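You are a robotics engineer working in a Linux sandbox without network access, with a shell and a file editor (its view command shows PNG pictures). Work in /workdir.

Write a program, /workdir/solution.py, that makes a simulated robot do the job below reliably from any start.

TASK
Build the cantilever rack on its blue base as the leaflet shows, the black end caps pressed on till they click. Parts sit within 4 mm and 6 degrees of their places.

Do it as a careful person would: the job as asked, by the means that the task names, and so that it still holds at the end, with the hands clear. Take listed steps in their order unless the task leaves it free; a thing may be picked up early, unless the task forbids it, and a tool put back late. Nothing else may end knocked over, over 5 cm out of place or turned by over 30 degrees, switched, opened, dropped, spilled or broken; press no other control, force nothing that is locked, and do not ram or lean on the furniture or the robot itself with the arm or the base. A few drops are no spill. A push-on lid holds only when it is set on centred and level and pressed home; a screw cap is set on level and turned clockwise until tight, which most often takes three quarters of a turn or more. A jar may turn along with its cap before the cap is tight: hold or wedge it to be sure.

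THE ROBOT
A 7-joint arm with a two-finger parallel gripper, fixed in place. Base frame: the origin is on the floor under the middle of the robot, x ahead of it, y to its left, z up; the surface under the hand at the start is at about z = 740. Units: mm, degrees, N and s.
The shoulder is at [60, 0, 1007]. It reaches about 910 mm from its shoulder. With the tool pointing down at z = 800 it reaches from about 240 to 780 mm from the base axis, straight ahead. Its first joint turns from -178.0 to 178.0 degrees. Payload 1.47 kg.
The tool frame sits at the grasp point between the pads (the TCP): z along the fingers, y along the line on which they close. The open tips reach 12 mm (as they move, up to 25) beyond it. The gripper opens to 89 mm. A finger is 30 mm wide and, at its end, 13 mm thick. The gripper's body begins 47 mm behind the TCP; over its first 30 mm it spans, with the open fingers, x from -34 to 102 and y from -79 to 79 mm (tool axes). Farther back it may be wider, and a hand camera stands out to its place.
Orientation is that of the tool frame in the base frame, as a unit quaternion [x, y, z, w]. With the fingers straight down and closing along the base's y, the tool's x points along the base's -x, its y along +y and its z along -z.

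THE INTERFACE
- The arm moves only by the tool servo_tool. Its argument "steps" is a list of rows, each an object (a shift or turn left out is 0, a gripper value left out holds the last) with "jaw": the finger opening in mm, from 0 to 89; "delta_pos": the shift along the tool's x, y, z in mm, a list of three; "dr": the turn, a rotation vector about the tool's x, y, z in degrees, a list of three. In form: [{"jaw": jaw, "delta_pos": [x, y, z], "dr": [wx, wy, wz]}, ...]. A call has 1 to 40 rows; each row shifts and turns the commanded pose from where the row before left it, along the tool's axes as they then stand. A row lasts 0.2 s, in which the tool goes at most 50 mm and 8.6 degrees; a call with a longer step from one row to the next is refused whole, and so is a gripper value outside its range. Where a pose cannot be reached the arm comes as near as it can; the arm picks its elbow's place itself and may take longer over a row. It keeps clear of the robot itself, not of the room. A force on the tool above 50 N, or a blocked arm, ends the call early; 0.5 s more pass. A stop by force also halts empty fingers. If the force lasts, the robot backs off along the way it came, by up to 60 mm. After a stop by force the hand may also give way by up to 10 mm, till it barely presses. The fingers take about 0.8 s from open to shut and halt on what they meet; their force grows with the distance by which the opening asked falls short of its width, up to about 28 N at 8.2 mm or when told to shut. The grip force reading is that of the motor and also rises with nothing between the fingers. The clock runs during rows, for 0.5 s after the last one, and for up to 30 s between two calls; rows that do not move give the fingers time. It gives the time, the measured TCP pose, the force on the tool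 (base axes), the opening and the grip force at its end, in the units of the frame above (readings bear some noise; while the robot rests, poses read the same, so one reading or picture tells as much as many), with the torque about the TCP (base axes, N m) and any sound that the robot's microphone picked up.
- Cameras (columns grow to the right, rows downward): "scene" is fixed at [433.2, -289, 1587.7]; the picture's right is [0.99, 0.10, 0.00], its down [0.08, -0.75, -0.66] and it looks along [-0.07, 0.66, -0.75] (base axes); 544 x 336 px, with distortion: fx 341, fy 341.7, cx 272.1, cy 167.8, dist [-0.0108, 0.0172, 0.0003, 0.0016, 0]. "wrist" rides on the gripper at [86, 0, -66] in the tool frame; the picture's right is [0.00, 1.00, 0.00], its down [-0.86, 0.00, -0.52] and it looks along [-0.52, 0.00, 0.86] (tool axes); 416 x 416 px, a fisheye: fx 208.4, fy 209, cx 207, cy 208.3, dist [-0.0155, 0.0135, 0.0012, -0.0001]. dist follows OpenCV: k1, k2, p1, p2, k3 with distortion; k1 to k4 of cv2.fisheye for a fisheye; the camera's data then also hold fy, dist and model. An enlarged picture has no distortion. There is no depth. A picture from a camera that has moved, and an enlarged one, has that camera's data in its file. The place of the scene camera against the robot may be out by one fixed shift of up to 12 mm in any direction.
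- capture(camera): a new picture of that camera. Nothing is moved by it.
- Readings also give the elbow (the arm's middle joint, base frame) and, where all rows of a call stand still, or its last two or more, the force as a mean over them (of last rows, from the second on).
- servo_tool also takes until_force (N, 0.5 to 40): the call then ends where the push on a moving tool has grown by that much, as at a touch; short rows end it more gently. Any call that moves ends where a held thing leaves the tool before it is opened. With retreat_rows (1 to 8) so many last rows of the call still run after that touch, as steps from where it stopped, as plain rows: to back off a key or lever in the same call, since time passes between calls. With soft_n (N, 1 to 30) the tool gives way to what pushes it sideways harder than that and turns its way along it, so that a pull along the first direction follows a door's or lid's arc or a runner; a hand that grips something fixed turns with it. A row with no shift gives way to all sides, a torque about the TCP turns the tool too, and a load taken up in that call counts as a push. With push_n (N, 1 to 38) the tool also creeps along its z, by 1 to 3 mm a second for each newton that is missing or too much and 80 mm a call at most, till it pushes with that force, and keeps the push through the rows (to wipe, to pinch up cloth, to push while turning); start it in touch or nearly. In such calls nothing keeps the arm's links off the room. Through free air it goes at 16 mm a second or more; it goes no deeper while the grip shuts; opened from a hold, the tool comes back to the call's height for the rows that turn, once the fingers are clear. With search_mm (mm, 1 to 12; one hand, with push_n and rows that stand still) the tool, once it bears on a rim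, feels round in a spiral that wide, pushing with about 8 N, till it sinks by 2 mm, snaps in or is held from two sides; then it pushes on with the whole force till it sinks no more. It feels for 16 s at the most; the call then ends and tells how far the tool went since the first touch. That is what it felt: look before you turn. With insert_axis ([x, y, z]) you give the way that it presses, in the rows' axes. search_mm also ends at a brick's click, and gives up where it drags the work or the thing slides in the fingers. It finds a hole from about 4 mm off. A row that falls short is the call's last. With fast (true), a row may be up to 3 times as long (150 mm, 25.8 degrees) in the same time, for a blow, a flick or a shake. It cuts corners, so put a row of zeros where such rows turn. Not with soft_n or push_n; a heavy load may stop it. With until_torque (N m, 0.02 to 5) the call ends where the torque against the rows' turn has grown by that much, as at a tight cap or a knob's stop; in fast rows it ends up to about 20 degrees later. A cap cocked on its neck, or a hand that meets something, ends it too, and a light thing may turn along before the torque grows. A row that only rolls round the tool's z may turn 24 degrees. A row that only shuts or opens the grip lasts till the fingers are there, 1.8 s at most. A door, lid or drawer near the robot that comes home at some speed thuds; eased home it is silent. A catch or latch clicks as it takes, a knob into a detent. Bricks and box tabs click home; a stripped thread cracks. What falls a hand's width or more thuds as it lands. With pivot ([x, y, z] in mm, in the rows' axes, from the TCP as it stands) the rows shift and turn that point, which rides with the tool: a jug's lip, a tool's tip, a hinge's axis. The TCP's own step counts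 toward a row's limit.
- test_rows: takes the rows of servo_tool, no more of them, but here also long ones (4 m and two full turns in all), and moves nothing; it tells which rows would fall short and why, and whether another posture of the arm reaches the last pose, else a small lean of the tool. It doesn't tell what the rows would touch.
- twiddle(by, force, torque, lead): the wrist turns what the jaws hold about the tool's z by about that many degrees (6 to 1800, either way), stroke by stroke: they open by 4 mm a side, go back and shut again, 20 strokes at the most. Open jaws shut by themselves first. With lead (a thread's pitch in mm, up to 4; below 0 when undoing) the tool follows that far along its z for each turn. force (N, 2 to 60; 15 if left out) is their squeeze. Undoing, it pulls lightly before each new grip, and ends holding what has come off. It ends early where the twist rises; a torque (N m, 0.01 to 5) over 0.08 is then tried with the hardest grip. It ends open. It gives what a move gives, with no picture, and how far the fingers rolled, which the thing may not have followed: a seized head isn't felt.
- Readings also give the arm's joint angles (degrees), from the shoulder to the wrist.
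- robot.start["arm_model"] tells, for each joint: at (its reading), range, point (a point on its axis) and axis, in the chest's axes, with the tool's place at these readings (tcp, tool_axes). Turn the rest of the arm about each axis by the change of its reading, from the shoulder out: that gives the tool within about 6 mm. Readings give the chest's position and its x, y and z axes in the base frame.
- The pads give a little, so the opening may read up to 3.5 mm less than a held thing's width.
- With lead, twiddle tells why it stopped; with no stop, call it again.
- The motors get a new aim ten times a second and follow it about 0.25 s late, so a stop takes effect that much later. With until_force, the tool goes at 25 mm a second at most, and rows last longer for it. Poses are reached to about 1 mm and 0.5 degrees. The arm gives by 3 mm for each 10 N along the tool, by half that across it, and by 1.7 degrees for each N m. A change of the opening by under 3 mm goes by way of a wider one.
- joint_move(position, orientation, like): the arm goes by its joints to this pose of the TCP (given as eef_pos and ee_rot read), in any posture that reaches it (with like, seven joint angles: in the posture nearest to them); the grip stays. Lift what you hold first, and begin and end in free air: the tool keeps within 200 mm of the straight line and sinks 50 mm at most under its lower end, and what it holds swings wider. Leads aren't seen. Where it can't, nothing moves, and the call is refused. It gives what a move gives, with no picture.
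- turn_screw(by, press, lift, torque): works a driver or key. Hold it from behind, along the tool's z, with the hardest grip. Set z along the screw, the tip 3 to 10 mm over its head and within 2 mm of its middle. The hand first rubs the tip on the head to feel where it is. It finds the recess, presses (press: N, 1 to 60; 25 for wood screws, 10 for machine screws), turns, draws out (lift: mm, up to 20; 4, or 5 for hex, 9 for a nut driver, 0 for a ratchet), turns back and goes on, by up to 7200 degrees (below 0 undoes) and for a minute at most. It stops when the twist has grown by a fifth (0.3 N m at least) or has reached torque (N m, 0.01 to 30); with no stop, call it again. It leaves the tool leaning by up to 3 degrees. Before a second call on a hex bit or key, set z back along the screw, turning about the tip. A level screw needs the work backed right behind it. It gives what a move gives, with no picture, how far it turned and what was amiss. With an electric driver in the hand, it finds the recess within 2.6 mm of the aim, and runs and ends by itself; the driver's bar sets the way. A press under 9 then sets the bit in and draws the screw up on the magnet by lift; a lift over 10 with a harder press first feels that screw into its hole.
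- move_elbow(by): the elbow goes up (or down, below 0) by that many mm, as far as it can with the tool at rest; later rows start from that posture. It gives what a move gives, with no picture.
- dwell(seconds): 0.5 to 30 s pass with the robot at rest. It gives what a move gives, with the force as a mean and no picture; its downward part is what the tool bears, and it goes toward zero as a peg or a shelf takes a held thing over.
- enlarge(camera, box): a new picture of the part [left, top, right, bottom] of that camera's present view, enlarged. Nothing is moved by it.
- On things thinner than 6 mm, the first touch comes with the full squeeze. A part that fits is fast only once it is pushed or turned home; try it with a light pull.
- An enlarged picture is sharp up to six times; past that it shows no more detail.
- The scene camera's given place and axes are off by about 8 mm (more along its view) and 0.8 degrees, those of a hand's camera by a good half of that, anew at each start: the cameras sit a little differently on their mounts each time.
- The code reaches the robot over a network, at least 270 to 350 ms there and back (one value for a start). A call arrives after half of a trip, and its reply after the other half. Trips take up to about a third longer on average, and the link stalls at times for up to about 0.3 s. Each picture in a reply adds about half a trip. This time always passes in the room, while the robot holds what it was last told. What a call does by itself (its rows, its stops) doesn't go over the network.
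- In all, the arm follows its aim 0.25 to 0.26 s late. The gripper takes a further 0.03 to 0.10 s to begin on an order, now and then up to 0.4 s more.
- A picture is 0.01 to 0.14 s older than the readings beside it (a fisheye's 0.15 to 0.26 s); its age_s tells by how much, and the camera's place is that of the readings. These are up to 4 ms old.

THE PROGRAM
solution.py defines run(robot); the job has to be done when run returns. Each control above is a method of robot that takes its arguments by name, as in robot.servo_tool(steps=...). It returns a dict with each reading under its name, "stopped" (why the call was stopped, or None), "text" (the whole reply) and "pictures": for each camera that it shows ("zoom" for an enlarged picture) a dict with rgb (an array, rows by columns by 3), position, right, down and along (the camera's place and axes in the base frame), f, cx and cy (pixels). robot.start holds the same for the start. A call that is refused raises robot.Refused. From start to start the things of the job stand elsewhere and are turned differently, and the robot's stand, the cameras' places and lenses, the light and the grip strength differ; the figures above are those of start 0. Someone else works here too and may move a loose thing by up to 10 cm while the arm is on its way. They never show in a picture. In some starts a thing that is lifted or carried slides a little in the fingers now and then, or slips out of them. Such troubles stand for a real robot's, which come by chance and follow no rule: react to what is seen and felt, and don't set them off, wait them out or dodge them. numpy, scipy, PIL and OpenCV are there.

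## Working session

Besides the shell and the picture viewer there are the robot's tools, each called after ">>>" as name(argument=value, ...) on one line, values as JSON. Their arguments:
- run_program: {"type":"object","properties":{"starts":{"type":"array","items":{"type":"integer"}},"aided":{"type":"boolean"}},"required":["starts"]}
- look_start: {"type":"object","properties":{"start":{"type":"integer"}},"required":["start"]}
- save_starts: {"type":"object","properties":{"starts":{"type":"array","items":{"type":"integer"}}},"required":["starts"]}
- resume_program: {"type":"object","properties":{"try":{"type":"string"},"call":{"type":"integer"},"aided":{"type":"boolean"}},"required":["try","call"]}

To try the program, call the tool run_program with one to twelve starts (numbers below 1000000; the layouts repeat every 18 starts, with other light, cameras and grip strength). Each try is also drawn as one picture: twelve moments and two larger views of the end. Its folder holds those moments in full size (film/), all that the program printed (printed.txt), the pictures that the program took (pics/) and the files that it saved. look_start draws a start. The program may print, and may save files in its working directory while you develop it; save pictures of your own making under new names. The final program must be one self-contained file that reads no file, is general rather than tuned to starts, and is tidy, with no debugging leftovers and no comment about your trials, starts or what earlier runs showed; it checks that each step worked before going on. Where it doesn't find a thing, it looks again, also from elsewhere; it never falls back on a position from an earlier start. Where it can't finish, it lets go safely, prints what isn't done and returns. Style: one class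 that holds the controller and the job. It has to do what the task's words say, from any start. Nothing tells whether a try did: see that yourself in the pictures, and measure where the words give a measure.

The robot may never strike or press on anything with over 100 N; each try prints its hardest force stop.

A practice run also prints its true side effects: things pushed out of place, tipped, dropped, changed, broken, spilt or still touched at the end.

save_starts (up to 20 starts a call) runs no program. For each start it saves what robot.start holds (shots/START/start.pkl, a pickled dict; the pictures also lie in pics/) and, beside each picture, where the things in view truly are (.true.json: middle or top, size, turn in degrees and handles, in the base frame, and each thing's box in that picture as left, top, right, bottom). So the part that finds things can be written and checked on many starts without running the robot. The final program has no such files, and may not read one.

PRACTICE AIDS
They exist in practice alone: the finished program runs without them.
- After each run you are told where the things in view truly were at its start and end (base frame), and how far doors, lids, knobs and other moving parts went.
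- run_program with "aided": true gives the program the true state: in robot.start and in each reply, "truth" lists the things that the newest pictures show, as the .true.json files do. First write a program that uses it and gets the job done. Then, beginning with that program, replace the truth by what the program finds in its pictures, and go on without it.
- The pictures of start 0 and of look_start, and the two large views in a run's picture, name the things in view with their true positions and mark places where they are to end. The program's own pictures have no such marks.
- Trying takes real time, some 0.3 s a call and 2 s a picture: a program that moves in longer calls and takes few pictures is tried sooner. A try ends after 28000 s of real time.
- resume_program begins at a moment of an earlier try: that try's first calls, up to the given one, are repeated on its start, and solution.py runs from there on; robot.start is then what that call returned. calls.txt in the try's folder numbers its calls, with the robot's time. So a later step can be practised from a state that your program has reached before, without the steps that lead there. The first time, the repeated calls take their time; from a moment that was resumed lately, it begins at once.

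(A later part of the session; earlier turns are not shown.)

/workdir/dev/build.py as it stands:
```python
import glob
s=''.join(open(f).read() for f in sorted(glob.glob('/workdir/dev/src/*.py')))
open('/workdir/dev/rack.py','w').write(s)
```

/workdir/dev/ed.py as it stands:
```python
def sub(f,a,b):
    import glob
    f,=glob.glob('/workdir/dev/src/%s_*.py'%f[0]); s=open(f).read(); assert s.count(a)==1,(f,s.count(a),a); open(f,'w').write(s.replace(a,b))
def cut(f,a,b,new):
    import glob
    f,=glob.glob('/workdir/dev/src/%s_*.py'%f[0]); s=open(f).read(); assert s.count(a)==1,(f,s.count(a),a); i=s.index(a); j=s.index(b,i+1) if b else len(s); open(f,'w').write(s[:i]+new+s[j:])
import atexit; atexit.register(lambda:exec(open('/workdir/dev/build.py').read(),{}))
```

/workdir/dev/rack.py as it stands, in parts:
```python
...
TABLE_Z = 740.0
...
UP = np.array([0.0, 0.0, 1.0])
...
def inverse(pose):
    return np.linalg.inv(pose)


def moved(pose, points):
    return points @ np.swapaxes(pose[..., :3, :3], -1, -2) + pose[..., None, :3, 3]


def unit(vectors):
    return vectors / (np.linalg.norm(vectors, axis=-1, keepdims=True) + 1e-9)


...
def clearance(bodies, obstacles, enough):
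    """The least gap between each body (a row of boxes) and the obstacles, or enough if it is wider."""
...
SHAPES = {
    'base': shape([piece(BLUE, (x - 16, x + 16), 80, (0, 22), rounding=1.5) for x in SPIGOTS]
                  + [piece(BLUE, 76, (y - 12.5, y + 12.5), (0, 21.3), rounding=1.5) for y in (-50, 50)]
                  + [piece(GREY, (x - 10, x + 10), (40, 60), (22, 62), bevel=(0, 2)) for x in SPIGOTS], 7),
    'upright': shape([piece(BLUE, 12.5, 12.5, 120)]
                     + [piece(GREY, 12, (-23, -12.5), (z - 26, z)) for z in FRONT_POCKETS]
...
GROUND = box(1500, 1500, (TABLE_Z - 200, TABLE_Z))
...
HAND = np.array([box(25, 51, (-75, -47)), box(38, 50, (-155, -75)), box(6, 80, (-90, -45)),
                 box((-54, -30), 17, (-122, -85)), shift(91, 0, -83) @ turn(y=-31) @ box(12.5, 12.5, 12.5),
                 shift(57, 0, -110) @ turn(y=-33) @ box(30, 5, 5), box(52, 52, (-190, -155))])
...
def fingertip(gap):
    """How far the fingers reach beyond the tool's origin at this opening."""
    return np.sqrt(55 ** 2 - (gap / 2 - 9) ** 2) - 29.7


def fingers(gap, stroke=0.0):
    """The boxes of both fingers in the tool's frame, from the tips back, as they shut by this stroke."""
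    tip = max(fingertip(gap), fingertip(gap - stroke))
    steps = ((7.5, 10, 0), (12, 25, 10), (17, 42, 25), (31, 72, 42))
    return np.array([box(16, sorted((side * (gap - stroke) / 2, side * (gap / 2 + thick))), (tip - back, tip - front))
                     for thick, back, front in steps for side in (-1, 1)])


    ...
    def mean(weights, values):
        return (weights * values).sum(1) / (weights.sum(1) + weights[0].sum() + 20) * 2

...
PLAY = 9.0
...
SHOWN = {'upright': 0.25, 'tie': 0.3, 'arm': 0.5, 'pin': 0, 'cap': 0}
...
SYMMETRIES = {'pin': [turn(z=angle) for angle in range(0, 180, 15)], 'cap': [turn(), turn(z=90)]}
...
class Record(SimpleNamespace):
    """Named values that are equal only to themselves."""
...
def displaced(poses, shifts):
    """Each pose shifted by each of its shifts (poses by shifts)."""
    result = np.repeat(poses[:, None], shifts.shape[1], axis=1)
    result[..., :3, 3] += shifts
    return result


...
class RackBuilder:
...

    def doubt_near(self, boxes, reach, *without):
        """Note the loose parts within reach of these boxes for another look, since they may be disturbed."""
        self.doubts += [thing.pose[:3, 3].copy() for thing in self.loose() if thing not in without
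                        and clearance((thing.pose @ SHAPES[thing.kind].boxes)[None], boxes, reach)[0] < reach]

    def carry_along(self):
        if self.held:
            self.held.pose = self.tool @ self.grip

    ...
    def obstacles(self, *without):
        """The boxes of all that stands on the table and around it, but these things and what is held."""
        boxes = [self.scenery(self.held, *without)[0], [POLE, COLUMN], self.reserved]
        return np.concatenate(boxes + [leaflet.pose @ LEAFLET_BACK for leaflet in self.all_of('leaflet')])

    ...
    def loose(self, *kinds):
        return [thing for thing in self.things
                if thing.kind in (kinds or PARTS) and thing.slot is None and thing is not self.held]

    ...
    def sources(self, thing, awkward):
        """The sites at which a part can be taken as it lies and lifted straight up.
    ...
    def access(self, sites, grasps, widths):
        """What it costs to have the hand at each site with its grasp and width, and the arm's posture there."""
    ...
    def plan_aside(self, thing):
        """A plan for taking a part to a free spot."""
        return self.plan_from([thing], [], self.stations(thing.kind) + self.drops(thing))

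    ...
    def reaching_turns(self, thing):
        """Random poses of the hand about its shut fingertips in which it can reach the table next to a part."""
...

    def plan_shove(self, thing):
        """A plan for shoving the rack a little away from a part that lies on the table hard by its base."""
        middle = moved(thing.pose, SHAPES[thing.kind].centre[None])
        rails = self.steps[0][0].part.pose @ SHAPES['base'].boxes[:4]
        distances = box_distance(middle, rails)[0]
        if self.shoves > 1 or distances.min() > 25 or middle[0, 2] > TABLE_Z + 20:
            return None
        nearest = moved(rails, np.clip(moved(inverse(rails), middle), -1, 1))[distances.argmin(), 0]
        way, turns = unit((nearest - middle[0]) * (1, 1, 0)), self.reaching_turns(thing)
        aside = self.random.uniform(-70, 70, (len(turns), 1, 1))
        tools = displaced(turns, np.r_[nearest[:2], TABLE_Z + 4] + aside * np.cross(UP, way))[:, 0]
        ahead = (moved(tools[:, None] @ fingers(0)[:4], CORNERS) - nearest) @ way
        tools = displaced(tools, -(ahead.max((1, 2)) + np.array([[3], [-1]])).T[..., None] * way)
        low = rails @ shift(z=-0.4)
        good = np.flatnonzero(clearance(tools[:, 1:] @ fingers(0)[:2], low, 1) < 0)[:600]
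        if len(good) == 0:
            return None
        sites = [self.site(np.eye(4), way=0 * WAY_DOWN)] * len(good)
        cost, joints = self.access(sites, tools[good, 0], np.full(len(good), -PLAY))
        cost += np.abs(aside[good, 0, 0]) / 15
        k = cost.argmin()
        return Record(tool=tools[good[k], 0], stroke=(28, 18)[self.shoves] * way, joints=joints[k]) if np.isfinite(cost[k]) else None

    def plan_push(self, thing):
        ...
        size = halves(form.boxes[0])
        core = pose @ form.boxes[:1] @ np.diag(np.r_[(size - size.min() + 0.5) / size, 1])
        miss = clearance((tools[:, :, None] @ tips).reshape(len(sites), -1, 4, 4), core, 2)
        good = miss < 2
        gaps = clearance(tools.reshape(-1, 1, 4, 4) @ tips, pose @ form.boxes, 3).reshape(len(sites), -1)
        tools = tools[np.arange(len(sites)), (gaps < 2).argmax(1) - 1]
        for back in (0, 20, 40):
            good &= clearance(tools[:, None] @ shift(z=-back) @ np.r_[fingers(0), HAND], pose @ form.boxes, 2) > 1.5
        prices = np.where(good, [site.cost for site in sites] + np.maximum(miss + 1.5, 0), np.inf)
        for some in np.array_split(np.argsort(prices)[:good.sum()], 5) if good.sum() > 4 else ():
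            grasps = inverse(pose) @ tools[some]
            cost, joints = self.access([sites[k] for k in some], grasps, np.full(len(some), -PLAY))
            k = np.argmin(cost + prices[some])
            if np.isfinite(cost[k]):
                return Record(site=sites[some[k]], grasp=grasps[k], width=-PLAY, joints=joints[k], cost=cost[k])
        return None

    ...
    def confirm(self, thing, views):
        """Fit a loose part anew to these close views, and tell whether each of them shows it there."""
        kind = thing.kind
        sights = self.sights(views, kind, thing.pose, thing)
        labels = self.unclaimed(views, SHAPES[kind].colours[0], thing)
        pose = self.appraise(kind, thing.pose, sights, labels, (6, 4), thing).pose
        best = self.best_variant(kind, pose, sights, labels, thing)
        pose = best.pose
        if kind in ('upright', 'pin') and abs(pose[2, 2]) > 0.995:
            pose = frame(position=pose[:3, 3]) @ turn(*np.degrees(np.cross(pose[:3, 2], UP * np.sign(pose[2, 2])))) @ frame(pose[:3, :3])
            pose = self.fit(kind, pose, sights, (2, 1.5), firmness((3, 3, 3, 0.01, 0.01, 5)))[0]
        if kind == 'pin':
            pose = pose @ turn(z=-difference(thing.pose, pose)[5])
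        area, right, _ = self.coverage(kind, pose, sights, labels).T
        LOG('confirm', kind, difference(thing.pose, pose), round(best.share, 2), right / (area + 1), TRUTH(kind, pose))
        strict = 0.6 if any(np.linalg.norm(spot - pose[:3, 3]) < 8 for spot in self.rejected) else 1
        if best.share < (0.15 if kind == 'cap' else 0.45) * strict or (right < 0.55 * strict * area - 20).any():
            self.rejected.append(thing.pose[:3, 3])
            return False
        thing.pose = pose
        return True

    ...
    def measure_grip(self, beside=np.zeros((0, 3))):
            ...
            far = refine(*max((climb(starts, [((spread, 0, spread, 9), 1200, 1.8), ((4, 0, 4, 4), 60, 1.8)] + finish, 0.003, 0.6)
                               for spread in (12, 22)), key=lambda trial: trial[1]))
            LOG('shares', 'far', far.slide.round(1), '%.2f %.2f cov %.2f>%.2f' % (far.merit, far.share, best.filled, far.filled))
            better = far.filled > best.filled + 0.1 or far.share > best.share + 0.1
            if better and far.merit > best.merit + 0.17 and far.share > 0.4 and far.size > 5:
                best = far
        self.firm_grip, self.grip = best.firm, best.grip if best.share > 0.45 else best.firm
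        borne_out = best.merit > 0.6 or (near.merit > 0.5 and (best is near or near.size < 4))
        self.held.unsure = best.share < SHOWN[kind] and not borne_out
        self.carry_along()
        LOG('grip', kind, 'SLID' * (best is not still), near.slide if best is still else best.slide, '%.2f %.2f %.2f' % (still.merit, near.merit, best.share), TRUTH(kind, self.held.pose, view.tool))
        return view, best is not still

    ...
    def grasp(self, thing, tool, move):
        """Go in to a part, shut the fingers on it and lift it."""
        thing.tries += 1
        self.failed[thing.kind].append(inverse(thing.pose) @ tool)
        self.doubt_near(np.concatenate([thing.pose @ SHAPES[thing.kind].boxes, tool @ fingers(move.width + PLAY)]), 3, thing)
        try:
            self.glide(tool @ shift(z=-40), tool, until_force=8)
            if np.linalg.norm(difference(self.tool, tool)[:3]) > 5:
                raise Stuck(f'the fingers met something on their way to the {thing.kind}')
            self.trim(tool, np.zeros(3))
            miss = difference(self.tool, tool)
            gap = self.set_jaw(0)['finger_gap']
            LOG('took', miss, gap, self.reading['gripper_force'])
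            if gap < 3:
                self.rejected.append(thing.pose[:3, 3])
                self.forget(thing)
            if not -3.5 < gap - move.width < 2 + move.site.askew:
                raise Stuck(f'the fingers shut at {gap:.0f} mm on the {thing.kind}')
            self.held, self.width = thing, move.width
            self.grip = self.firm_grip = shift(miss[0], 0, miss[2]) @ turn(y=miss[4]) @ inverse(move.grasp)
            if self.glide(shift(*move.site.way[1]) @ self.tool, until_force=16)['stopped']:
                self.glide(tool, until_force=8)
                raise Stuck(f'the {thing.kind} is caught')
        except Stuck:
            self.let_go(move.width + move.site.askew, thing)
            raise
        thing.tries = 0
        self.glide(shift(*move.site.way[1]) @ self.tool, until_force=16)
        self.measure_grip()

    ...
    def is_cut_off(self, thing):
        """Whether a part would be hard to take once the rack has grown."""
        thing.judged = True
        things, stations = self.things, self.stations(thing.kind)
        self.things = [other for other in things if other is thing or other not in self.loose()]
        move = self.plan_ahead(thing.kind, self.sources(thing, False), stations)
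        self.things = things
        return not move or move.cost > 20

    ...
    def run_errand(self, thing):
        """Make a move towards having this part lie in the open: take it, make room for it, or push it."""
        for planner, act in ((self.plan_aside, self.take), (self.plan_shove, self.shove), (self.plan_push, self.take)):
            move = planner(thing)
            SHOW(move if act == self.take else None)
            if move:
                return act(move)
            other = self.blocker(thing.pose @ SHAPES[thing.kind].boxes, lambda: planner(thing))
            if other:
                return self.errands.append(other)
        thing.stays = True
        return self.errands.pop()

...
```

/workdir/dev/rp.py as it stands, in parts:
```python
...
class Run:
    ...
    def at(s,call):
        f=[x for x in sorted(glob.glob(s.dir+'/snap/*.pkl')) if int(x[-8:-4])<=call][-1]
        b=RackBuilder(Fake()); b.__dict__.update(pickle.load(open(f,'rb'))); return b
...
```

View /tmp/m.png

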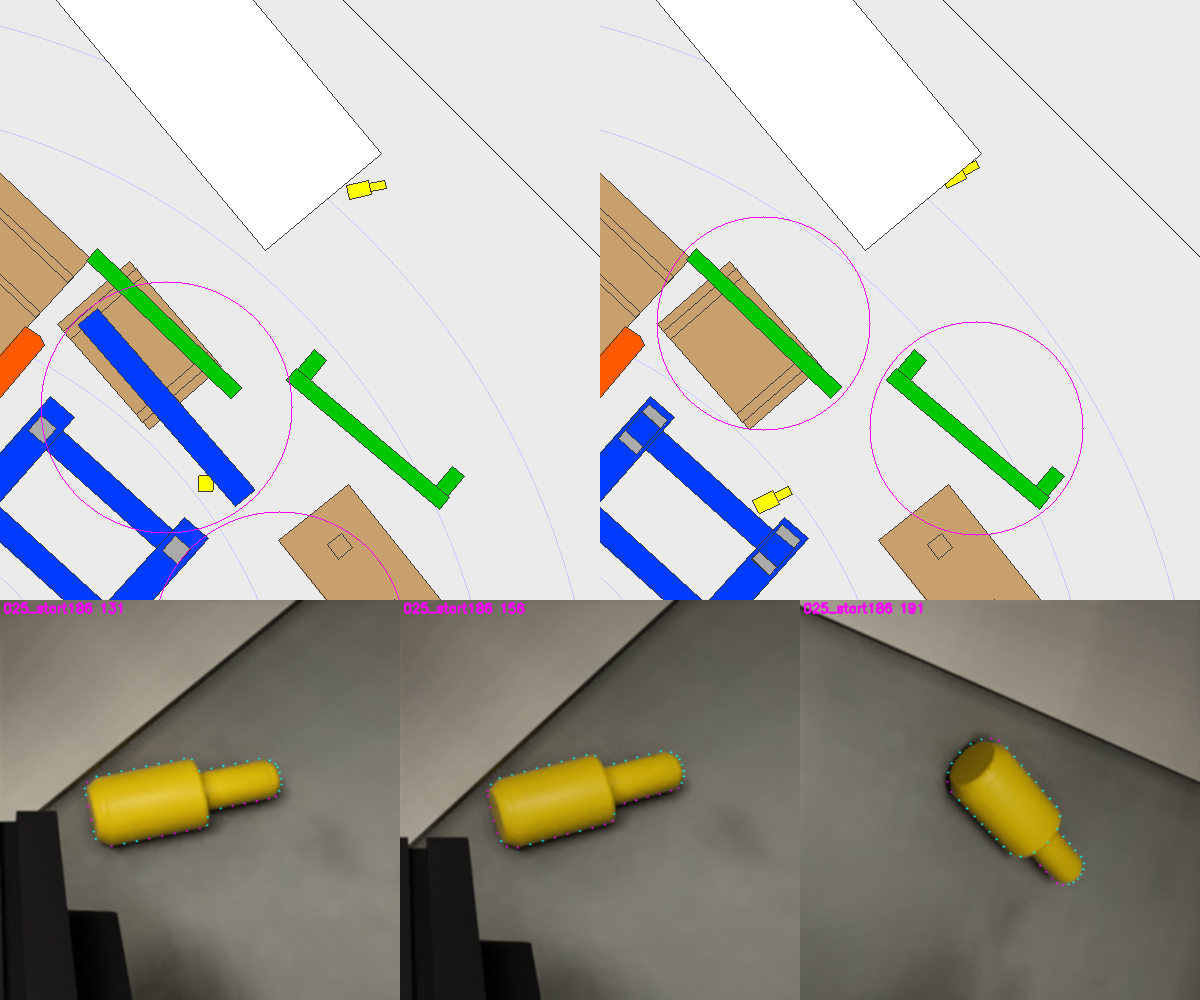

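```bash
cd /workdir/dev; cat src/g_see.py; sed -n 1,141p src/a_geometry.py | grep -A12 "^def \(clearance\|displaced\|moved\|inverse\|halves\|radius\)"
```

```text
    # ------------------------------------------------------------ seeing

    def add(self, kind, pose):
        self.things.append(Record(kind=kind, pose=pose, slot=None, tries=0, judged=False, stays=False, unsure=False))
        return self.things[-1]

    def all_of(self, kind):
        return [thing for thing in self.things if thing.kind == kind]

    def scenery(self, *without):
        """The boxes of all known things but these, and their colours."""
        things = [thing for thing in self.things if thing not in without]
        return (np.concatenate([np.zeros((0, 4, 4))] + [t.pose @ SHAPES[t.kind].boxes for t in things]),
                np.concatenate([np.zeros(0, int)] + [SHAPES[t.kind].colours for t in things]))

    def make_view(self, picture, gap):
        axes = np.array([picture['right'], picture['down'], picture['along']]).T
        tool = frame(Rotation.from_matrix(axes).as_matrix(), picture['position']) @ inverse(CAMERA)
        rgb = picture['rgb']
        if not self.greys:
            self.greys.append(table_colour(rgb[:len(rgb) * 3 // 5], np.array([150, 147, 137]), 0.2))
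        grey = table_colour(rgb, np.median(self.greys, axis=0), 0.07) if picture['f'] > 130 else self.greys[0]
        self.greys.append(grey)
        return Record(
            tool=tool, f=picture['f'], centre=np.array([picture['cx'], picture['cy']]),
            tone=((rgb / grey) ** 1.6).astype(np.float32), label=colour_labels(rgb, grey),
            hand=tool @ np.concatenate([fingers(gap), HAND[[0, 2]]]))

    def best_views(self, views, points, count):
        """The views that show the most of these points, and the most sharply."""
        merits = []
        for view in views:
            eye = view.tool @ self.mount
            pixels, depth = project(view, eye, points)
            shown = (labels_at(view.label, pixels) != HIDDEN) & np.isinf(ray_hits(eye[:3, 3], points, view.hand)).all(1)
            merits.append(shown.mean() * np.sqrt(view.f / depth.mean()))
        return [views[k] for k in np.argsort(merits)[::-1][:count] if merits[k] > 0]

    def sights(self, views, kind, pose, *without, count=6):
        """The best views of a thing, each with its camera's pose and the other boxes that lie in line with it."""
        boxes, colours = self.scenery(*without)
        result = []
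        for view in self.best_views(views, moved(pose, SHAPES[kind].inside[:12]), count):
            eye = view.tool @ self.mount
            every = np.concatenate([boxes, view.hand])
            line = eye[:3, 3] + np.linspace(0.1, 1.2, 12)[:, None] * (pose[:3, 3] - eye[:3, 3])
            near = box_distance(line, every).min(0) < SHAPES[kind].reach + 45
            result.append((view, eye, every[near], np.r_[colours, [BLACK] * len(view.hand)][near]))
        return result

    @staticmethod
    def edge_evidence(kind, pose, sights, reach):
        """Rows for the thing's pose and the camera's mount, offsets, weights, scales, and the share that fits."""
        local = inverse(pose)
        table, fitting, total = [np.zeros((0, 15))], 0, 0
        for view, eye, boxes, colours in sights:
            eye = local @ eye
            points, out, offset, found, grain, clear = match_edges(SHAPES[kind], eye, view, reach, (local @ boxes, colours))
            fitting += clear @ (found & (np.abs(offset) < 0.5 + 0.7 * grain))
            total += clear.sum()
            points, out, offset, grain, clear = (array[found] for array in (points, out, offset, grain, clear))
            seen = (points - eye[:3, 3]) @ eye[:3, :3]
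            weight = clear ** 2 * min(1, 25 / max(len(points), 1)) / ((0.4 * grain) ** 2 + (0.001 * seen[:, 2]) ** 2 + 0.02)
            table.append(np.c_[edge_rows(points, out), -edge_rows(seen, out @ eye[:3, :3]), offset, weight,
                               np.maximum(reach / 5, 0.15 + 0.4 * grain)])
        return np.vstack(table), fitting / (total + 5)

    def fit(self, kind, pose, sights, reaches, holds):
        """The pose nearby at which the thing's outline meets the edges in the pictures, and how well it does."""
        start, share = pose, 0
        for reach in reaches:
            table, share = self.edge_evidence(kind, pose, sights, reach)
            pose = stepped(pose, robust_step(table[:, :6], *table[:, 12:].T, holds, difference(start, pose)))
        return pose, share

    @staticmethod
    def coverage(kind, pose, sights, labels=None):
        """For each view: the thing's visible area, the part with its colour, and the sum of its votes."""
        local = inverse(pose)
        return np.array([match_faces(SHAPES[kind], local @ eye, view, labels[view] if labels else view.label,
                                     (local @ boxes, colours))
                         for view, eye, boxes, colours in sights]).reshape(-1, 3)

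    def calibrate(self, pose, views, reaches):
        """Fit the camera's place on the hand together with the base's pose, and give that pose."""
        holds = block_diag(FLAT, firmness((5, 5, 9, 0.5, 0.5, 0.5)))
        for reach in reaches:
            sights = self.sights(views, 'base', pose, *self.all_of('base'), count=12)
            table = self.edge_evidence('base', pose, sights, reach)[0]
            drift = np.r_[difference(levelled(pose), pose), difference(CAMERA, self.mount)]
            step = robust_step(table[:, :12], *table[:, 12:].T, holds, drift)
            self.mount, pose = stepped(self.mount, step[6:]), stepped(pose, step[:6])
        return pose

    def unclaimed(self, views, colour, *without):
        """Each view's labels without the hand and the leaflet, and without what known things of this colour explain."""
        boxes, colours = self.scenery(*without)
        labels = {}
        for view in views:
            eye = view.tool @ self.mount
            label = labels[view] = view.label.copy()
            known = boxes if colour == BLACK else boxes[colours == colour]
            label[(label == colour) & outline_mask(view, eye, known, 2.5)] = CLAIMED
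            for leaflet in self.all_of('leaflet'):
                label[outline_mask(view, eye, leaflet.pose @ LEAFLET_TILES, 2.5)] = CLAIMED
            label[outline_mask(view, eye, view.hand, 2)] = HIDDEN
        return labels

    def likelihood(self, views, labels, votes, corner, pitch, size):
        """The mean vote of the views at each point of a grid."""
        table = np.float32(np.c_[votes, np.arange(CLAIMED + 1) != HIDDEN])
        total = np.zeros((*size, 2), np.float32)
        for view in views:
            total += spread_over(view, view.tool @ self.mount, table[labels[view]], corner, pitch, size)
        return total[..., 0] / np.maximum(total[..., 1], 2)

    def over_table(self, heights):
        """The corner, pitch and size of the grid that lies at these evenly spaced heights over the table's cells."""
        return (self.table.cells[0, 0] + heights[0] * UP, (CELL, CELL, heights[-1] - heights[len(heights) - 2]),
                (*self.table.within.shape, len(heights)))

    def sweep(self, volume, samples, weights, headings):
        """The few poses flat on the table at which weighted samples meet the most in a volume over its cells."""
        padded = np.pad(np.moveaxis(volume, 2, 0), ((0, 0), (60, 60), (60, 60))).astype(np.float32)
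        rows, columns = self.table.within.shape
        scores = np.zeros((len(headings), rows, columns), np.float32)
        for score, heading in zip(scores, headings):
            for (i, j, k), weight in zip(np.rint(moved(turn(z=heading), samples) / CELL).astype(int), weights):
                score += np.float32(weight) * padded[k, 60 + i:60 + i + rows, 60 + j:60 + j + columns]
        scores *= self.table.within
        poses = []
        while len(poses) < 3 and scores.max() > 0:
            k, i, j = np.unravel_index(scores.argmax(), scores.shape)
            poses.append(shift(*self.table.cells[i, j]) @ turn(z=headings[k]))
            scores[np.abs(headings - headings[k]) < 20, max(i - 3, 0):i + 4, max(j - 3, 0):j + 4] = 0
        return poses

    def find_leaflet(self, views):
        """The leaflet stands where the views from before it all show print, and agree on that print."""
        heights, heading = CELL * np.arange(46), azimuth(self.table.top[:3, 3]) - 90
        points = np.float32(self.table.cells[:, :, None] + UP * heights[:, None])
        normal = np.float32((turn(z=heading) @ LEAFLET_LEAN)[:3, 2])
        sums = squares = 0
        for view in views:
            eye, light = view.tool @ self.mount, np.log(view.tone.mean(2) + 0.05)
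            ink = cv2.GaussianBlur(light, (0, 0), view.f / 130) - cv2.GaussianBlur(light, (0, 0), view.f / 40)
            paper = cv2.blur(np.float32(view.label == GREY), (9, 9)) > 0.3
            density = cv2.blur(np.float32((np.abs(ink) > 0.12) & paper), (int(view.f / 6) | 1,) * 2)
            maps = np.dstack([np.tanh(12 * ink) * paper, paper, np.clip(10 * density - 1.4, -1, 1), np.ones_like(ink)])
            maps[outline_mask(view, eye, view.hand, 6)] = 0
            facing = np.clip(2.5 * unit(np.float32(eye[:3, 3]) - points) @ normal, 0, 1)
            seen = spread_over(view, eye, np.float32(maps), *self.over_table(heights)) * facing[..., None]
            sums, squares = sums + seen, squares + seen[..., 0] ** 2
        ink, paper, printed, count = np.moveaxis(sums, 3, 0)
        volume = (ink ** 2 - squares) / np.maximum(paper, 3) + 2 * printed / np.maximum(count, 2)
        face = SHAPES['leaflet'].face[SHAPES['leaflet'].normal[:, 2] > 0.5]
        face = moved(LEAFLET_LEAN, face[face[:, 1] > 25])
        poses = self.sweep(volume, face, np.ones(len(face)), heading + np.arange(-60, 60, 1.5))
        self.things = [thing for thing in self.things if thing.kind != 'leaflet']
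        return [self.add('leaflet', pose @ inverse(LEAFLET_PRINT) @ LEAFLET_LEAN) for pose in poses[:1]]

    def flat_poses(self, views, labels, kind):
        """The likeliest poses of the base or of a holder."""
        form = SHAPES[kind]
        spread = np.arange(-160, 161, 9.0)
        samples = np.array(list(product(spread, spread, [form.boxes[0, 2, 3]])))
        outside = box_distance(samples, form.boxes).min(1)
        inner, ring = outside < 0, (outside > 4) & (outside < 14)
        volume = self.likelihood(views, labels, VOTES[form.colours[0]], *self.over_table([1.7 * samples[0, 2]]))
        weights = inner / inner.sum() - 0.6 * ring / ring.sum()
        poses = self.sweep(volume, samples[inner | ring] * (1, 1, 0), weights[inner | ring], np.arange(0, 180, 5))
        return [pose @ turn(z=half) for pose in poses for half in (0, 180)]

    def find_holders(self, views):
        """Find the wooden holders that aren't known yet, the clearest first, since they look much alike."""
        while True:
            labels = self.unclaimed(views, WOOD)
            fits = [(self.appraise(kind, pose, self.sights(views, kind, pose), labels, (10, 10, 5, 3, 2)), kind)
                    for kind in HOLDERS if not self.all_of(kind) for pose in self.flat_poses(views, labels, kind)]
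            fits = [(fit.score * fit.share, fit.pose, kind) for fit, kind in fits if fit.sound]
            if not fits:
                return
            _, pose, kind = max(fits, key=lambda fit: fit[0])
            self.add(kind, pose)

    def place_base(self, views):
        """Find the base, and by it the camera's true place on the hand."""
        labels = self.unclaimed(views, BLUE)
        trials = []
        for pose in self.flat_poses(views, labels, 'base')[:2]:
            self.mount = CAMERA
            pose = self.calibrate(pose, views, (16, 12, 8, 5, 3))
            trials.append((self.appraise('base', pose, self.sights(views, 'base', pose), labels, (2,)), self.mount))
        best, self.mount = max(trials, key=lambda trial: trial[0].score, default=(None, CAMERA))
        return best and best.sound and self.add('base', best.pose)

    def plausibility(self, kind, pose, *without):
        """Less for a part that is sunk into other things, and less if they don't bear it up."""
        if kind not in PARTS:
            return 1.0
        form = SHAPES[kind]
        solid = np.concatenate([self.scenery(*without)[0], GROUND[None]])
        solid = solid[box_distance(pose[None, :3, 3], solid)[0] < form.reach + 5]
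        if len(solid) == 0:
            return 0.5
        points = moved(pose, np.vstack([form.edge, form.face]))
        distance = box_distance(points, solid).min(1)
        touching = (points[distance < 3.5] - moved(pose, form.centre[None]))[:, :2].astype(np.float32)
        borne = len(touching) > 2 and cv2.pointPolygonTest(cv2.convexHull(touching), (0.0, 0.0), True) > -3
        return 0.95 ** max(-distance.min() - 2, 0) * (1 if borne else 0.75)

    def appraise(self, kind, pose, sights, labels, reaches, *without):
        """Fit the thing from this pose on, and tell how well the views bear it out."""
        form = SHAPES[kind]
        pose, share = self.fit(kind, pose, sights, reaches, leeway(kind, pose))
        area, right, gain = self.coverage(kind, pose, sights, labels).T
        showing = ((right > 0.4 * area) & (right > 0.03 * form.area.sum())).sum()
        score = gain.sum() * (0.1 + share) * self.plausibility(kind, pose, *without)
        if kind == 'cap' and pose[2, 2] < 0.9:
            score *= 0.7
        sound = share > 0.35 and showing >= 2 and gain.sum() > 0.3 * area.sum()
        sound &= moved(pose, form.vertices)[:, 2].min() > TABLE_Z - 6
        DEBUG(kind, pose[:3, 3], pose[2, :3], round(share, 2), showing, round(gain.sum() / (area.sum() + 1), 2), self.plausibility(kind, pose, *without), int(score))
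        return SimpleNamespace(pose=pose, share=share, score=score, sound=sound)

    def best_variant(self, kind, pose, sights, labels, *without):
        """The best fit among the poses in which the part's main piece fills the same space."""
        spine, _, variants = SPINES[kind]
        poses = [pose @ spine @ variant @ inverse(spine) for variant in variants]
        if kind == 'cap':
            poses += [shift(x, y) @ pose for pose in poses if pose[2, 2] > 0.9 for x, y in 1.2 * CORNERS[::2, :2]]
        if kind == 'cap' or (kind == 'upright' and abs(pose[2, 2]) > 0.98):
            poses = [self.lowered(kind, pose, *without) for pose in poses]
        odds = [self.plausibility(kind, pose, *without) for pose in poses]
        fits = [self.appraise(kind, pose, sights, labels, (4, 3, 2), *without)
                for pose, chance in zip(poses, odds) if chance > 0.5 * max(odds)]
        return max(fits, key=lambda fit: fit.score)

    def lowered(self, kind, pose, *without):
        """The pose moved up or down till the thing rests on the table or on a holder."""
        boxes, colours = self.scenery(*without)
        rises = TABLE_Z - moved(pose, SHAPES[kind].vertices)[:, 2].min() + np.arange(0, 40, 2.0)
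        poses = np.array([shift(z=rise) @ pose for rise in rises])
        return poses[(clearance(poses[:, None] @ SHAPES[kind].boxes, boxes[colours == WOOD], 0) > -1.5).argmax()]

    def rough_poses(self, kind, seed, views, labels):
        """A few poses near the seed in which the part lies within what all views show of its colour."""
        form = SHAPES[kind]
        pitch = np.clip(form.reach / 20, 2.5, 6)
        spine, leans, _ = SPINES[kind]
        room = form.reach + 10
        low = np.r_[seed[:2] - 2 * room, max(TABLE_Z - 1.5 * pitch, seed[2] - 2 * form.reach - 10)]
        size = np.ceil(np.array([4 * room, 4 * room, 2 * form.reach + 50]) / pitch).astype(int) + 3
        volume = self.likelihood(views, labels, VOTES[form.colours[0]], low, (pitch,) * 3, size)
        volume[:, :, [0, 1, -1]] = -1
        inside = moved(inverse(spine) @ form.boxes[0], np.random.default_rng(0).uniform(-0.9, 0.9, (60, 3)))
        turns = [turn(z=yaw) @ turn(y=lean) for lean in leans
                 for yaw in np.arange(0, 360 if 0 < lean < 90 else 180, np.clip(500 / form.reach, 5, 20))
                 if lean or yaw < 1]
        anchors = np.argwhere(volume > 0.35)
        anchors = anchors[np.linalg.norm(low[:2] + pitch * anchors[:, :2] - seed[:2], axis=1) < room]
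        if len(anchors) == 0:
            return []
        anchors = anchors[::len(anchors) // 2000 + 1]
        padded = np.pad(volume, ((0, 0), (0, 0), (30, 30)), constant_values=-1).copy()
        strides = np.array(padded.strides) // padded.itemsize
        cells = np.rint(moved(np.array(turns), inside) / pitch).astype(int) @ strides
        scores = np.array([padded.take(((anchors + (0, 0, 30)) @ strides)[:, None] + row).mean(1) for row in cells])
        poses = []
        axes = np.array(turns)[:, :3, 2]
        while len(poses) < 4 and scores.max() > 0.15:
            k, a = np.unravel_index(scores.argmax(), scores.shape)
            poses.append(shift(*low + pitch * anchors[a]) @ turns[k])
            alike = np.abs(axes @ axes[k]) > np.cos(2 * pitch / form.reach + 0.05)
            scores[np.ix_(alike, np.linalg.norm(anchors - anchors[a], axis=1) < 3.5)] = 0
        return [pose @ turn(x=flip) @ turn(z=roll) @ inverse(spine) for pose in poses for flip in (0, 180)
                for roll in {'pin': [0], 'cap': range(0, 90, 15)}.get(kind, range(0, 360, 30))]

    def recognise(self, kind, seed, views, labels):
        """Try to account for what is seen at the seed as a part of this kind."""
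        form, (spine, _, variants) = SHAPES[kind], SPINES[kind]
        near = self.best_views(views, seed + min(form.reach / 2, 20) * CORNERS, 6)
        poses = self.rough_poses(kind, seed, near, labels)
        if not poses:
            return False
        first = np.clip(form.reach / 6, 4, 10)
        sights = self.sights(views, kind, poses[0])
        for slide in (True, False):
            gains = [self.coverage(kind, pose, sights[:4], labels)[:, 2].sum() for pose in poses]
            fits = [self.appraise(kind, poses[k], sights, labels, (first, first, first / 2, 3))
                    for k in np.argsort(gains)[::-1][:5 if slide else 3]]
            best = max(fits, key=lambda fit: fit.score)
            if not slide or form.reach < 100:
                break
            poses = [best.pose @ spine @ shift(z=z) @ variant @ inverse(spine)
                     for z in range(-72, 73, 8) for variant in variants]
        if best.share > 0.2:
            best = self.best_variant(kind, best.pose, self.sights(views, kind, best.pose), labels)
        return best.sound and self.add(kind, best.pose)

    def find(self, views, kind, heights):
        """Look at these heights for the parts of this kind that aren't known yet; gives the spots that stay unclear."""
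        form = SHAPES[kind]
        spot = np.sort(halves(form.boxes[0]))[1]
        points = self.table.cells[:, :, None] + UP * heights[:, None]
        untried = (self.table.inset > (5 if kind == 'cap' else -20)) & (radius(self.table.cells) < 900)
        unclear, odds = [], None
        for place in self.rejected:
            if sum(np.linalg.norm(other - place) < 10 for other in self.rejected) > 1:
                untried &= np.linalg.norm(self.table.cells[..., :2] - place[:2], axis=2) > 25
        while len(unclear) < 5 and len(self.all_of(kind)) < form.count:
            if odds is None:
                labels = self.unclaimed(views, form.colours[0])
                odds = self.likelihood(views, labels, VOTES[form.colours[0]], *self.over_table(heights))
                odds = np.maximum(odds, 0)
                odds = cv2.GaussianBlur(odds, (0, 0), spot / 10) - 1.5 * cv2.GaussianBlur(odds, (0, 0), 6)
            best = np.unravel_index((odds * untried[..., None]).argmax(), odds.shape)
            if odds[best] < 0.1 or not untried[best[:2]]:
                break
            if self.recognise(kind, points[best], views, labels):
                odds = None
            else:
                untried &= np.linalg.norm(points[:, :, 0, :2] - points[best][:2], axis=2) > 2 * spot + 10
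                unclear.append(points[best])
        return unclear

    def map_table(self, views):
        """Find the grey work table among its neighbours, as a grid of cells that are on it."""
        steps = np.arange(-1320, 1321, CELL)
        cells = np.stack(np.meshgrid(steps + SHOULDER[0], steps, [TABLE_Z], indexing='ij'), -1)[:, :, 0]
        votes = self.likelihood(views, self.unclaimed(views, GREY), TABLE_VOTES, cells[0, 0], (CELL,) * 3,
                                (*cells.shape[:2], 1))[..., 0]
        middle = (len(steps) // 2,) * 2
        trials = []
        for heading in np.arange(0, 360, 1.5):
            turned = cv2.warpAffine(votes, cv2.getRotationMatrix2D(middle, -heading, 1), votes.shape)
            score = cv2.blur(turned, tuple(np.int32(2 * halves(TABLE)[1::-1] / CELL).tolist()))
            near = (np.abs(steps[:, None]) < 500) & (steps > 400) & (steps < 900)
            i, j = np.unravel_index(np.where(near, score, -1).argmax(), score.shape)
            trials.append((score[i, j], heading, steps[i], steps[j]))
        _, heading, x, y = max(trials)
        top = shift(SHOULDER[0]) @ turn(z=heading) @ shift(x, y) @ TABLE
        inset = -box_distance(cells.reshape(-1, 3), top[None]).reshape(votes.shape)
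        j, i, columns, rows = cv2.boundingRect(np.uint8(inset > -20))
        crop = np.s_[i:i + rows, j:j + columns]
        self.table = SimpleNamespace(cells=cells[crop], inset=inset[crop], within=inset[crop] > -20, top=top)

def inverse(pose):
    return np.linalg.inv(pose)


def moved(pose, points):
    return points @ np.swapaxes(pose[..., :3, :3], -1, -2) + pose[..., None, :3, 3]


def unit(vectors):
    return vectors / (np.linalg.norm(vectors, axis=-1, keepdims=True) + 1e-9)


def difference(a, b):
    """The shift and the rotation vector that take pose a to pose b, in the axes of a."""
    step = inverse(a) @ b
    return np.r_[step[:3, 3], Rotation.from_matrix(step[:3, :3]).as_rotvec(degrees=True)]

--
def radius(point):
    return np.linalg.norm(point[..., :2] - SHOULDER[:2], axis=-1)


def box(x, y, z):
    """The box that spans these ranges; a single number stands for a range about zero."""
    spans = np.array([(-s, s) if np.isscalar(s) else s for s in (x, y, z)], float)
    return frame(np.diag(np.ptp(spans, axis=1) / 2), spans.mean(1))


def halves(boxes):
    return np.linalg.norm(boxes[..., :3, :3], axis=-2)


def box_distance(points, boxes):
    """How far each point is from each box (points by boxes); below zero inside."""
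    size = halves(boxes)
    axes = boxes[:, :3, :3] / size[:, None]
    local = points @ axes.transpose(1, 0, 2).reshape(3, -1)
    out = np.abs(local.reshape(len(points), -1, 3) - np.einsum('mi,mij->mj', boxes[:, :3, 3], axes)) - size
    return np.linalg.norm(np.maximum(out, 0), axis=2) + np.minimum(out.max(2), 0)


--
def clearance(bodies, obstacles, enough):
    """The least gap between each body (a row of boxes) and the obstacles, or enough if it is wider."""
    result = np.full(len(bodies), float(enough))
    if len(bodies) == 0 or len(obstacles) == 0:
        return result
    flat = bodies.reshape(-1, 4, 4)
    centres, reach = flat[:, :3, 3], np.linalg.norm(halves(flat), axis=1) + enough
    low, high = (centres - reach[:, None]).min(0), (centres + reach[:, None]).max(0)
    extent = np.abs(obstacles[:, :3, :3]).sum(2)
    obstacles = obstacles[((obstacles[:, :3, 3] + extent > low) & (obstacles[:, :3, 3] - extent < high)).all(1)]
    for start in range(0, len(flat) if len(obstacles) else 0, 4000):
        some = slice(start, start + 4000)
        i, j = np.nonzero(box_distance(centres[some], obstacles) < reach[some, None])
```

```bash
cd /workdir/dev; export OMP_NUM_THREADS=1 OPENBLAS_NUM_THREADS=1; cat > /tmp/e.py <<'E'
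from ed import *
sub('g',"stays=False, unsure=False))","stays=False,\n                                  askew=False, unsure=False))")
sub('i',"""    def plan_shove(self, thing):
""",'''    def plan_snatch(self, thing):
        """A plan for taking a small part anyhow, chosen among random tries; it may end up askew in the fingers."""
        form, pose = SHAPES[thing.kind], thing.pose
        turns = self.reaching_turns(thing) if thing.kind in SYMMETRIES and thing.tries < 4 else np.zeros((0, 4, 4))
        turns = turns[np.abs(turns[:, 2, 1]) < 0.2]
        if len(turns) == 0:
            return None
        foot = np.r_[pose[:2, 3], moved(pose, form.vertices)[:, 2].min()]
        places = foot + self.random.uniform((-28, -28, 1.5), (28, 28, 7), (40000, 1, 3))
        tools = displaced(self.random.choice(turns, len(places)), places)[:, 0]
        spine = moved(inverse(tools) @ pose, np.linspace(-1, 1, 20)[:, None] * form.vertices[:, 2].max() * UP)
        caught = ((np.abs(spine[..., 0]) < 14) & (spine[..., 2] < fingertip(0) - 1.5)).mean(1)
        tools, caught = tools[caught > 0.22][:6000], caught[caught > 0.22][:6000]
        skin = moved(inverse(tools) @ pose, np.vstack([form.edge[::3], form.face[::3]]))
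        between = (np.abs(skin[..., 0]) < 19) & (skin[..., 2] < fingertip(0) + 3)
        low, high = np.where(between, skin[..., 1], 99).min(1), np.where(between, skin[..., 1], -99).max(1)
        tools = displaced(tools, (tools[:, :3, 1] * (low + high)[:, None] / 2)[:, None])[:, 0]
        ways = [site for site in self.sources(thing, True) if not site.askew]
        ways = self.random.choice(ways, len(tools), p=unit(np.exp([-site.cost / 2 for site in ways])) ** 2)
        sites = [self.site(pose, site.cost + 8 * (1 - share) + 3 * tool[2, 2], site.way, thing, askew=np.round(span) - 4)
                 for site, share, tool, span in zip(ways, caught, tools, high - low)]
        return self.cheapest(sites, tools, 2.0, np.array([site.cost for site in sites]))

    def cheapest(self, sites, tools, width, prices):
        """The move to the best of these sites at which the hand has room, each with its own pose of the tool."""
        order = np.argsort(prices)[:np.isfinite(prices).sum()]
        for some in np.array_split(order, 5) if len(order) > 4 else ():
            grasps = inverse(sites[0].pose) @ tools[some]
            cost, joints = self.access([sites[k] for k in some], grasps, np.full(len(some), width))
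            k = np.argmin(cost + prices[some])
            if np.isfinite(cost[k]):
                return Record(site=sites[some[k]], grasp=grasps[k], width=width, joints=joints[k], cost=cost[k])
        return None

    def plan_shove(self, thing):
''')
cut('i',"""        prices = np.where(good, [site.cost for site in sites] + np.maximum(miss + 1.5, 0), np.inf)
""",None,"""        prices = np.where(good, [site.cost for site in sites] + np.maximum(miss + 1.5, 0), np.inf)
        return self.cheapest(sites, tools, -PLAY, prices)
""")
sub('k',"""        for planner, act in ((self.plan_aside, self.take), (self.plan_shove, self.shove), (self.plan_push, self.take)):
""","""        for planner, act in ((self.plan_aside, self.take), (self.plan_snatch, self.take),
                             (self.plan_shove, self.shove), (self.plan_push, self.take)):
""")
sub('j',"""            self.held, self.width = thing, move.width
""","""            thing.askew = gap > move.width + 2.5
            self.held, self.width = thing, gap if thing.askew else move.width
""")
sub('j',"self.held.unsure = best.share < SHOWN[kind] and not borne_out","self.held.unsure = self.held.askew or (best.share < SHOWN[kind] and not borne_out)")
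sub('j',"""        if best.share < (0.15 if kind == 'cap' else 0.45) * strict or""","""        plain = kind == 'cap' or (kind == 'pin' and (right > 0.85 * area).all())
        if best.share < (0.15 if plain else 0.45) * strict or""")
sub('k','''        """Whether a part would be hard to take once the rack has grown."""
        thing.judged = True
''','''        """Whether a part would be hard to take once the rack has grown, or would topple when its neighbour is taken."""
        thing.judged = True
        if thing.kind == 'pin' and abs(thing.pose[2, 3] - TABLE_Z - 19) < 3 and abs(thing.pose[2, 2]) > 0.95:
            if set(self.loose_near(thing.pose @ SHAPES['pin'].boxes, 6, thing)) - set(self.loose('pin', 'cap')):
                return True
''')
cut('h',"    def doubt_near(","    def carry_along",'''    def loose_near(self, boxes, reach, *without):
        return [thing for thing in self.loose() if thing not in without
                and clearance((thing.pose @ SHAPES[thing.kind].boxes)[None], boxes, reach)[0] < reach]

    def doubt_near(self, boxes, reach, *without):
        """Note the loose parts within reach of these boxes for another look, since they may be disturbed."""
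        self.doubts += [thing.pose[:3, 3].copy() for thing in self.loose_near(boxes, reach, *without)]

''')
E
PYTHONPATH=. python3 /tmp/e.py; cat > t39.py <<'E'
from rp import *
import time
for name,call,xy in (('025_start186',123,(627,612)),('025_start186',168,(635,615)),('025_start186',204,(625,624)),('025_start186',372,(621,627)),('025_start186',431,(466,305)),('025_start186',487,(442,284)),('025_start186',980,(442,284)),('025_start186',123,(467,317))):
    b=Run(name).at(call+1)
    for t in b.things: t.askew=False
    t=min(b.loose('pin'),key=lambda t:np.linalg.norm(t.pose[:2,3]-xy))
    t0=time.time(); a=b.plan_aside(t); t1=time.time(); m=b.plan_snatch(t)
    print(call,t.pose[:3,3].round(),t.pose[:3,2].round(2),'aside',a and round(a.cost,1),'%.1f'%(t1-t0),'snatch %.1f'%(time.time()-t1), m and (round(m.cost,1),round(m.site.cost,1),m.site.askew,(m.site.pose@m.grasp)[:3,2].round(2),(m.site.pose@m.grasp)[:3,1].round(2)), b.is_cut_off(t))
E
python3 t39.py
```

```text
123 [627. 612. 749.] [-0.98 -0.22  0.02] aside None 2.0 snatch 0.3 (np.float64(1.9), np.float64(3.3), np.float64(35.0), array([ 0.  ,  0.93, -0.38]), array([ 1.  , -0.03, -0.08])) True
168 [635. 615. 746.] [-0.95 -0.31  0.01] aside None 1.7 snatch 0.3 (np.float64(2.4), np.float64(4.5), np.float64(34.0), array([-0.01,  0.86, -0.51]), array([1.  , 0.04, 0.04])) True
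204 [626. 624. 748.] [-0.97 -0.25 -0.03] aside None 2.0 snatch 0.3 None True
372 [621. 627. 746.] [-0.88 -0.47 -0.01] aside None 1.8 snatch 0.3 None True
431 [433. 301. 749.] [-0.9  -0.43 -0.05] aside None 1.6 snatch 1.8 (np.float64(0.4), np.float64(3.4), np.float64(10.0), array([-0.39, -0.31, -0.87]), array([ 0.59, -0.8 ,  0.03])) True
487 [442. 284. 748.] [-0.98 -0.22 -0.04] aside None 1.6 snatch 1.7 None True
980 [443. 284. 749.] [-0.97 -0.23 -0.08] aside None 1.9 snatch 2.4 (np.float64(0.4), np.float64(6.2), np.float64(22.0), array([-0.23, -0.26, -0.94]), array([ 0.74, -0.67,  0.  ])) True
123 [466. 317. 760.] [-0.04 -0.08  1.  ] aside 31.5 0.7 snatch 1.7 None True
```

```bash
cd /workdir/dev; export OMP_NUM_THREADS=1 OPENBLAS_NUM_THREADS=1; cat > t40.py <<'E'
from rp import *
import time
for name,call,xy in (('025_start186',123,(627,612)),('025_start186',204,(625,624)),('025_start186',372,(621,627)),('025_start186',487,(442,284)),('025_start186',123,(467,317))):
    b=Run(name).at(call+1)
    for t in b.things: t.askew=False
    t=min(b.loose('pin'),key=lambda t:np.linalg.norm(t.pose[:2,3]-xy))
    T=b.reaching_turns(t); print(call,'turns',len(T),(np.abs(T[:,2,1])<0.2).sum())
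    def ch(sites,tools,width,prices):
        cost,j=b.access(sites,inverse(sites[0].pose)@tools,np.full(len(sites),width))
        gaps=np.array([s.askew for s in sites])+11
        H=np.array([fingers(g,g-2) for g in gaps])
        O=np.concatenate([b.obstacles(t),[GROUND]])
        f=clearance(tools[:,None]@H,O,4); h=clearance(tools[:,None]@HAND,O,4); g=clearance(tools[:,None]@H,GROUND[None],4)
        own=clearance(tools[:,None]@np.array([fingers(g) for g in gaps]),t.pose@SHAPES['pin'].boxes,4)
        print('  n',len(sites),'ground',(g>1.2).sum(),'fingers',(f>1.2).sum(),'hand',(h>2).sum(),'own',(own>1.5).sum(),'all',((f>1.2)&(h>2)&(own>1.5)).sum(),'ok',np.isfinite(cost).sum())
    b.cheapest=ch; b.plan_snatch(t)
E
python3 t40.py
```

```text
123 turns 333 188
  n 3042 ground 1257 fingers 524 hand 913 own 2875 all 239 ok 19
204 turns 129 64
  n 3711 ground 950 fingers 125 hand 673 own 3672 all 13 ok 0
372 turns 94 53
  n 3179 ground 22 fingers 0 hand 266 own 2613 all 0 ok 0
487 turns 3337 2229
  n 3264 ground 1620 fingers 18 hand 1479 own 2604 all 3 ok 0
123 turns 4885 3413
  n 6000 ground 5320 fingers 10 hand 5088 own 2128 all 0 ok 0
```

```bash
cd /workdir/dev; export OMP_NUM_THREADS=1 OPENBLAS_NUM_THREADS=1; sed -n 1,75p src/a_geometry.py; grep -n "stepped\|slid(" src/*.py
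```

```text
"""Build the cantilever rack on its base, in the order of the leaflet.

The wrist camera finds every part, holder and obstacle by fitting its known shape to the pictures. Each
part is then gripped in a way that suits its place in the rack (it is set down and gripped anew where it
lies badly), measured in the fingers, and fed into its place by sight and feel.

Lengths are in mm, angles in degrees and forces in N. A pose is a 4 x 4 matrix; so is a box, which maps the
cube from -1 to 1 to the space that it fills.
"""
from itertools import product
from types import SimpleNamespace

import cv2
import numpy as np
from scipy.linalg import block_diag
from scipy.sparse.csgraph import dijkstra
from scipy.spatial import ConvexHull
from scipy.spatial.transform import Rotation

TABLE_Z = 740.0
SHOULDER = np.array([60.0, 0.0, 1007.0])
UP = np.array([0.0, 0.0, 1.0])
CORNERS = np.array(list(product((-1.0, 1.0), repeat=3)))
RIMS = np.array([point for point in product(np.linspace(-1, 1, 13), repeat=3) if np.sort(np.abs(point))[1] == 1])


# ---------------------------------------------------------------- poses and boxes

def frame(rotation=np.eye(3), position=(0, 0, 0)):
    pose = np.eye(4)
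    pose[:3, :3], pose[:3, 3] = rotation, position
    return pose


def shift(x=0.0, y=0.0, z=0.0):
    return frame(position=(x, y, z))


def turn(x=0.0, y=0.0, z=0.0):
    """The pose that turns by this rotation vector."""
    return frame(cv2.Rodrigues(np.radians([x, y, z], dtype=float))[0])


def inverse(pose):
    return np.linalg.inv(pose)


def moved(pose, points):
    return points @ np.swapaxes(pose[..., :3, :3], -1, -2) + pose[..., None, :3, 3]


def unit(vectors):
    return vectors / (np.linalg.norm(vectors, axis=-1, keepdims=True) + 1e-9)


def difference(a, b):
    """The shift and the rotation vector that take pose a to pose b, in the axes of a."""
    step = inverse(a) @ b
    return np.r_[step[:3, 3], Rotation.from_matrix(step[:3, :3]).as_rotvec(degrees=True)]


def stepped(pose, step):
    return pose @ shift(*step[:3]) @ turn(*step[3:])


def levelled(pose):
    """The same place and heading, flat on the table."""
    return shift(*pose[:2, 3], TABLE_Z) @ turn(z=np.degrees(np.arctan2(pose[1, 0], pose[0, 0])))


def azimuth(point):
    return np.degrees(np.arctan2(point[..., 1] - SHOULDER[1], point[..., 0] - SHOULDER[0]))


def radius(point):
src/a_geometry.py:62:def stepped(pose, step):
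src/e_grasps.py:141:def slid(grip, slides):
src/g_see.py:74:            pose = stepped(pose, robust_step(table[:, :6], *table[:, 12:].T, holds, difference(start, pose)))
src/g_see.py:93:            self.mount, pose = stepped(self.mount, step[6:]), stepped(pose, step[:6])
src/h_move.py:186:            for aim in [stepped(last, step * (k + 1) / count) for k in range(count)]:
src/h_move.py:189:                last = stepped(last, row)
src/j_act.py:71:                poses = inverse(self.mount) @ slid(self.firm_grip, slides)
src/j_act.py:81:            firm = slid(self.firm_grip, slide[None])[0]
```

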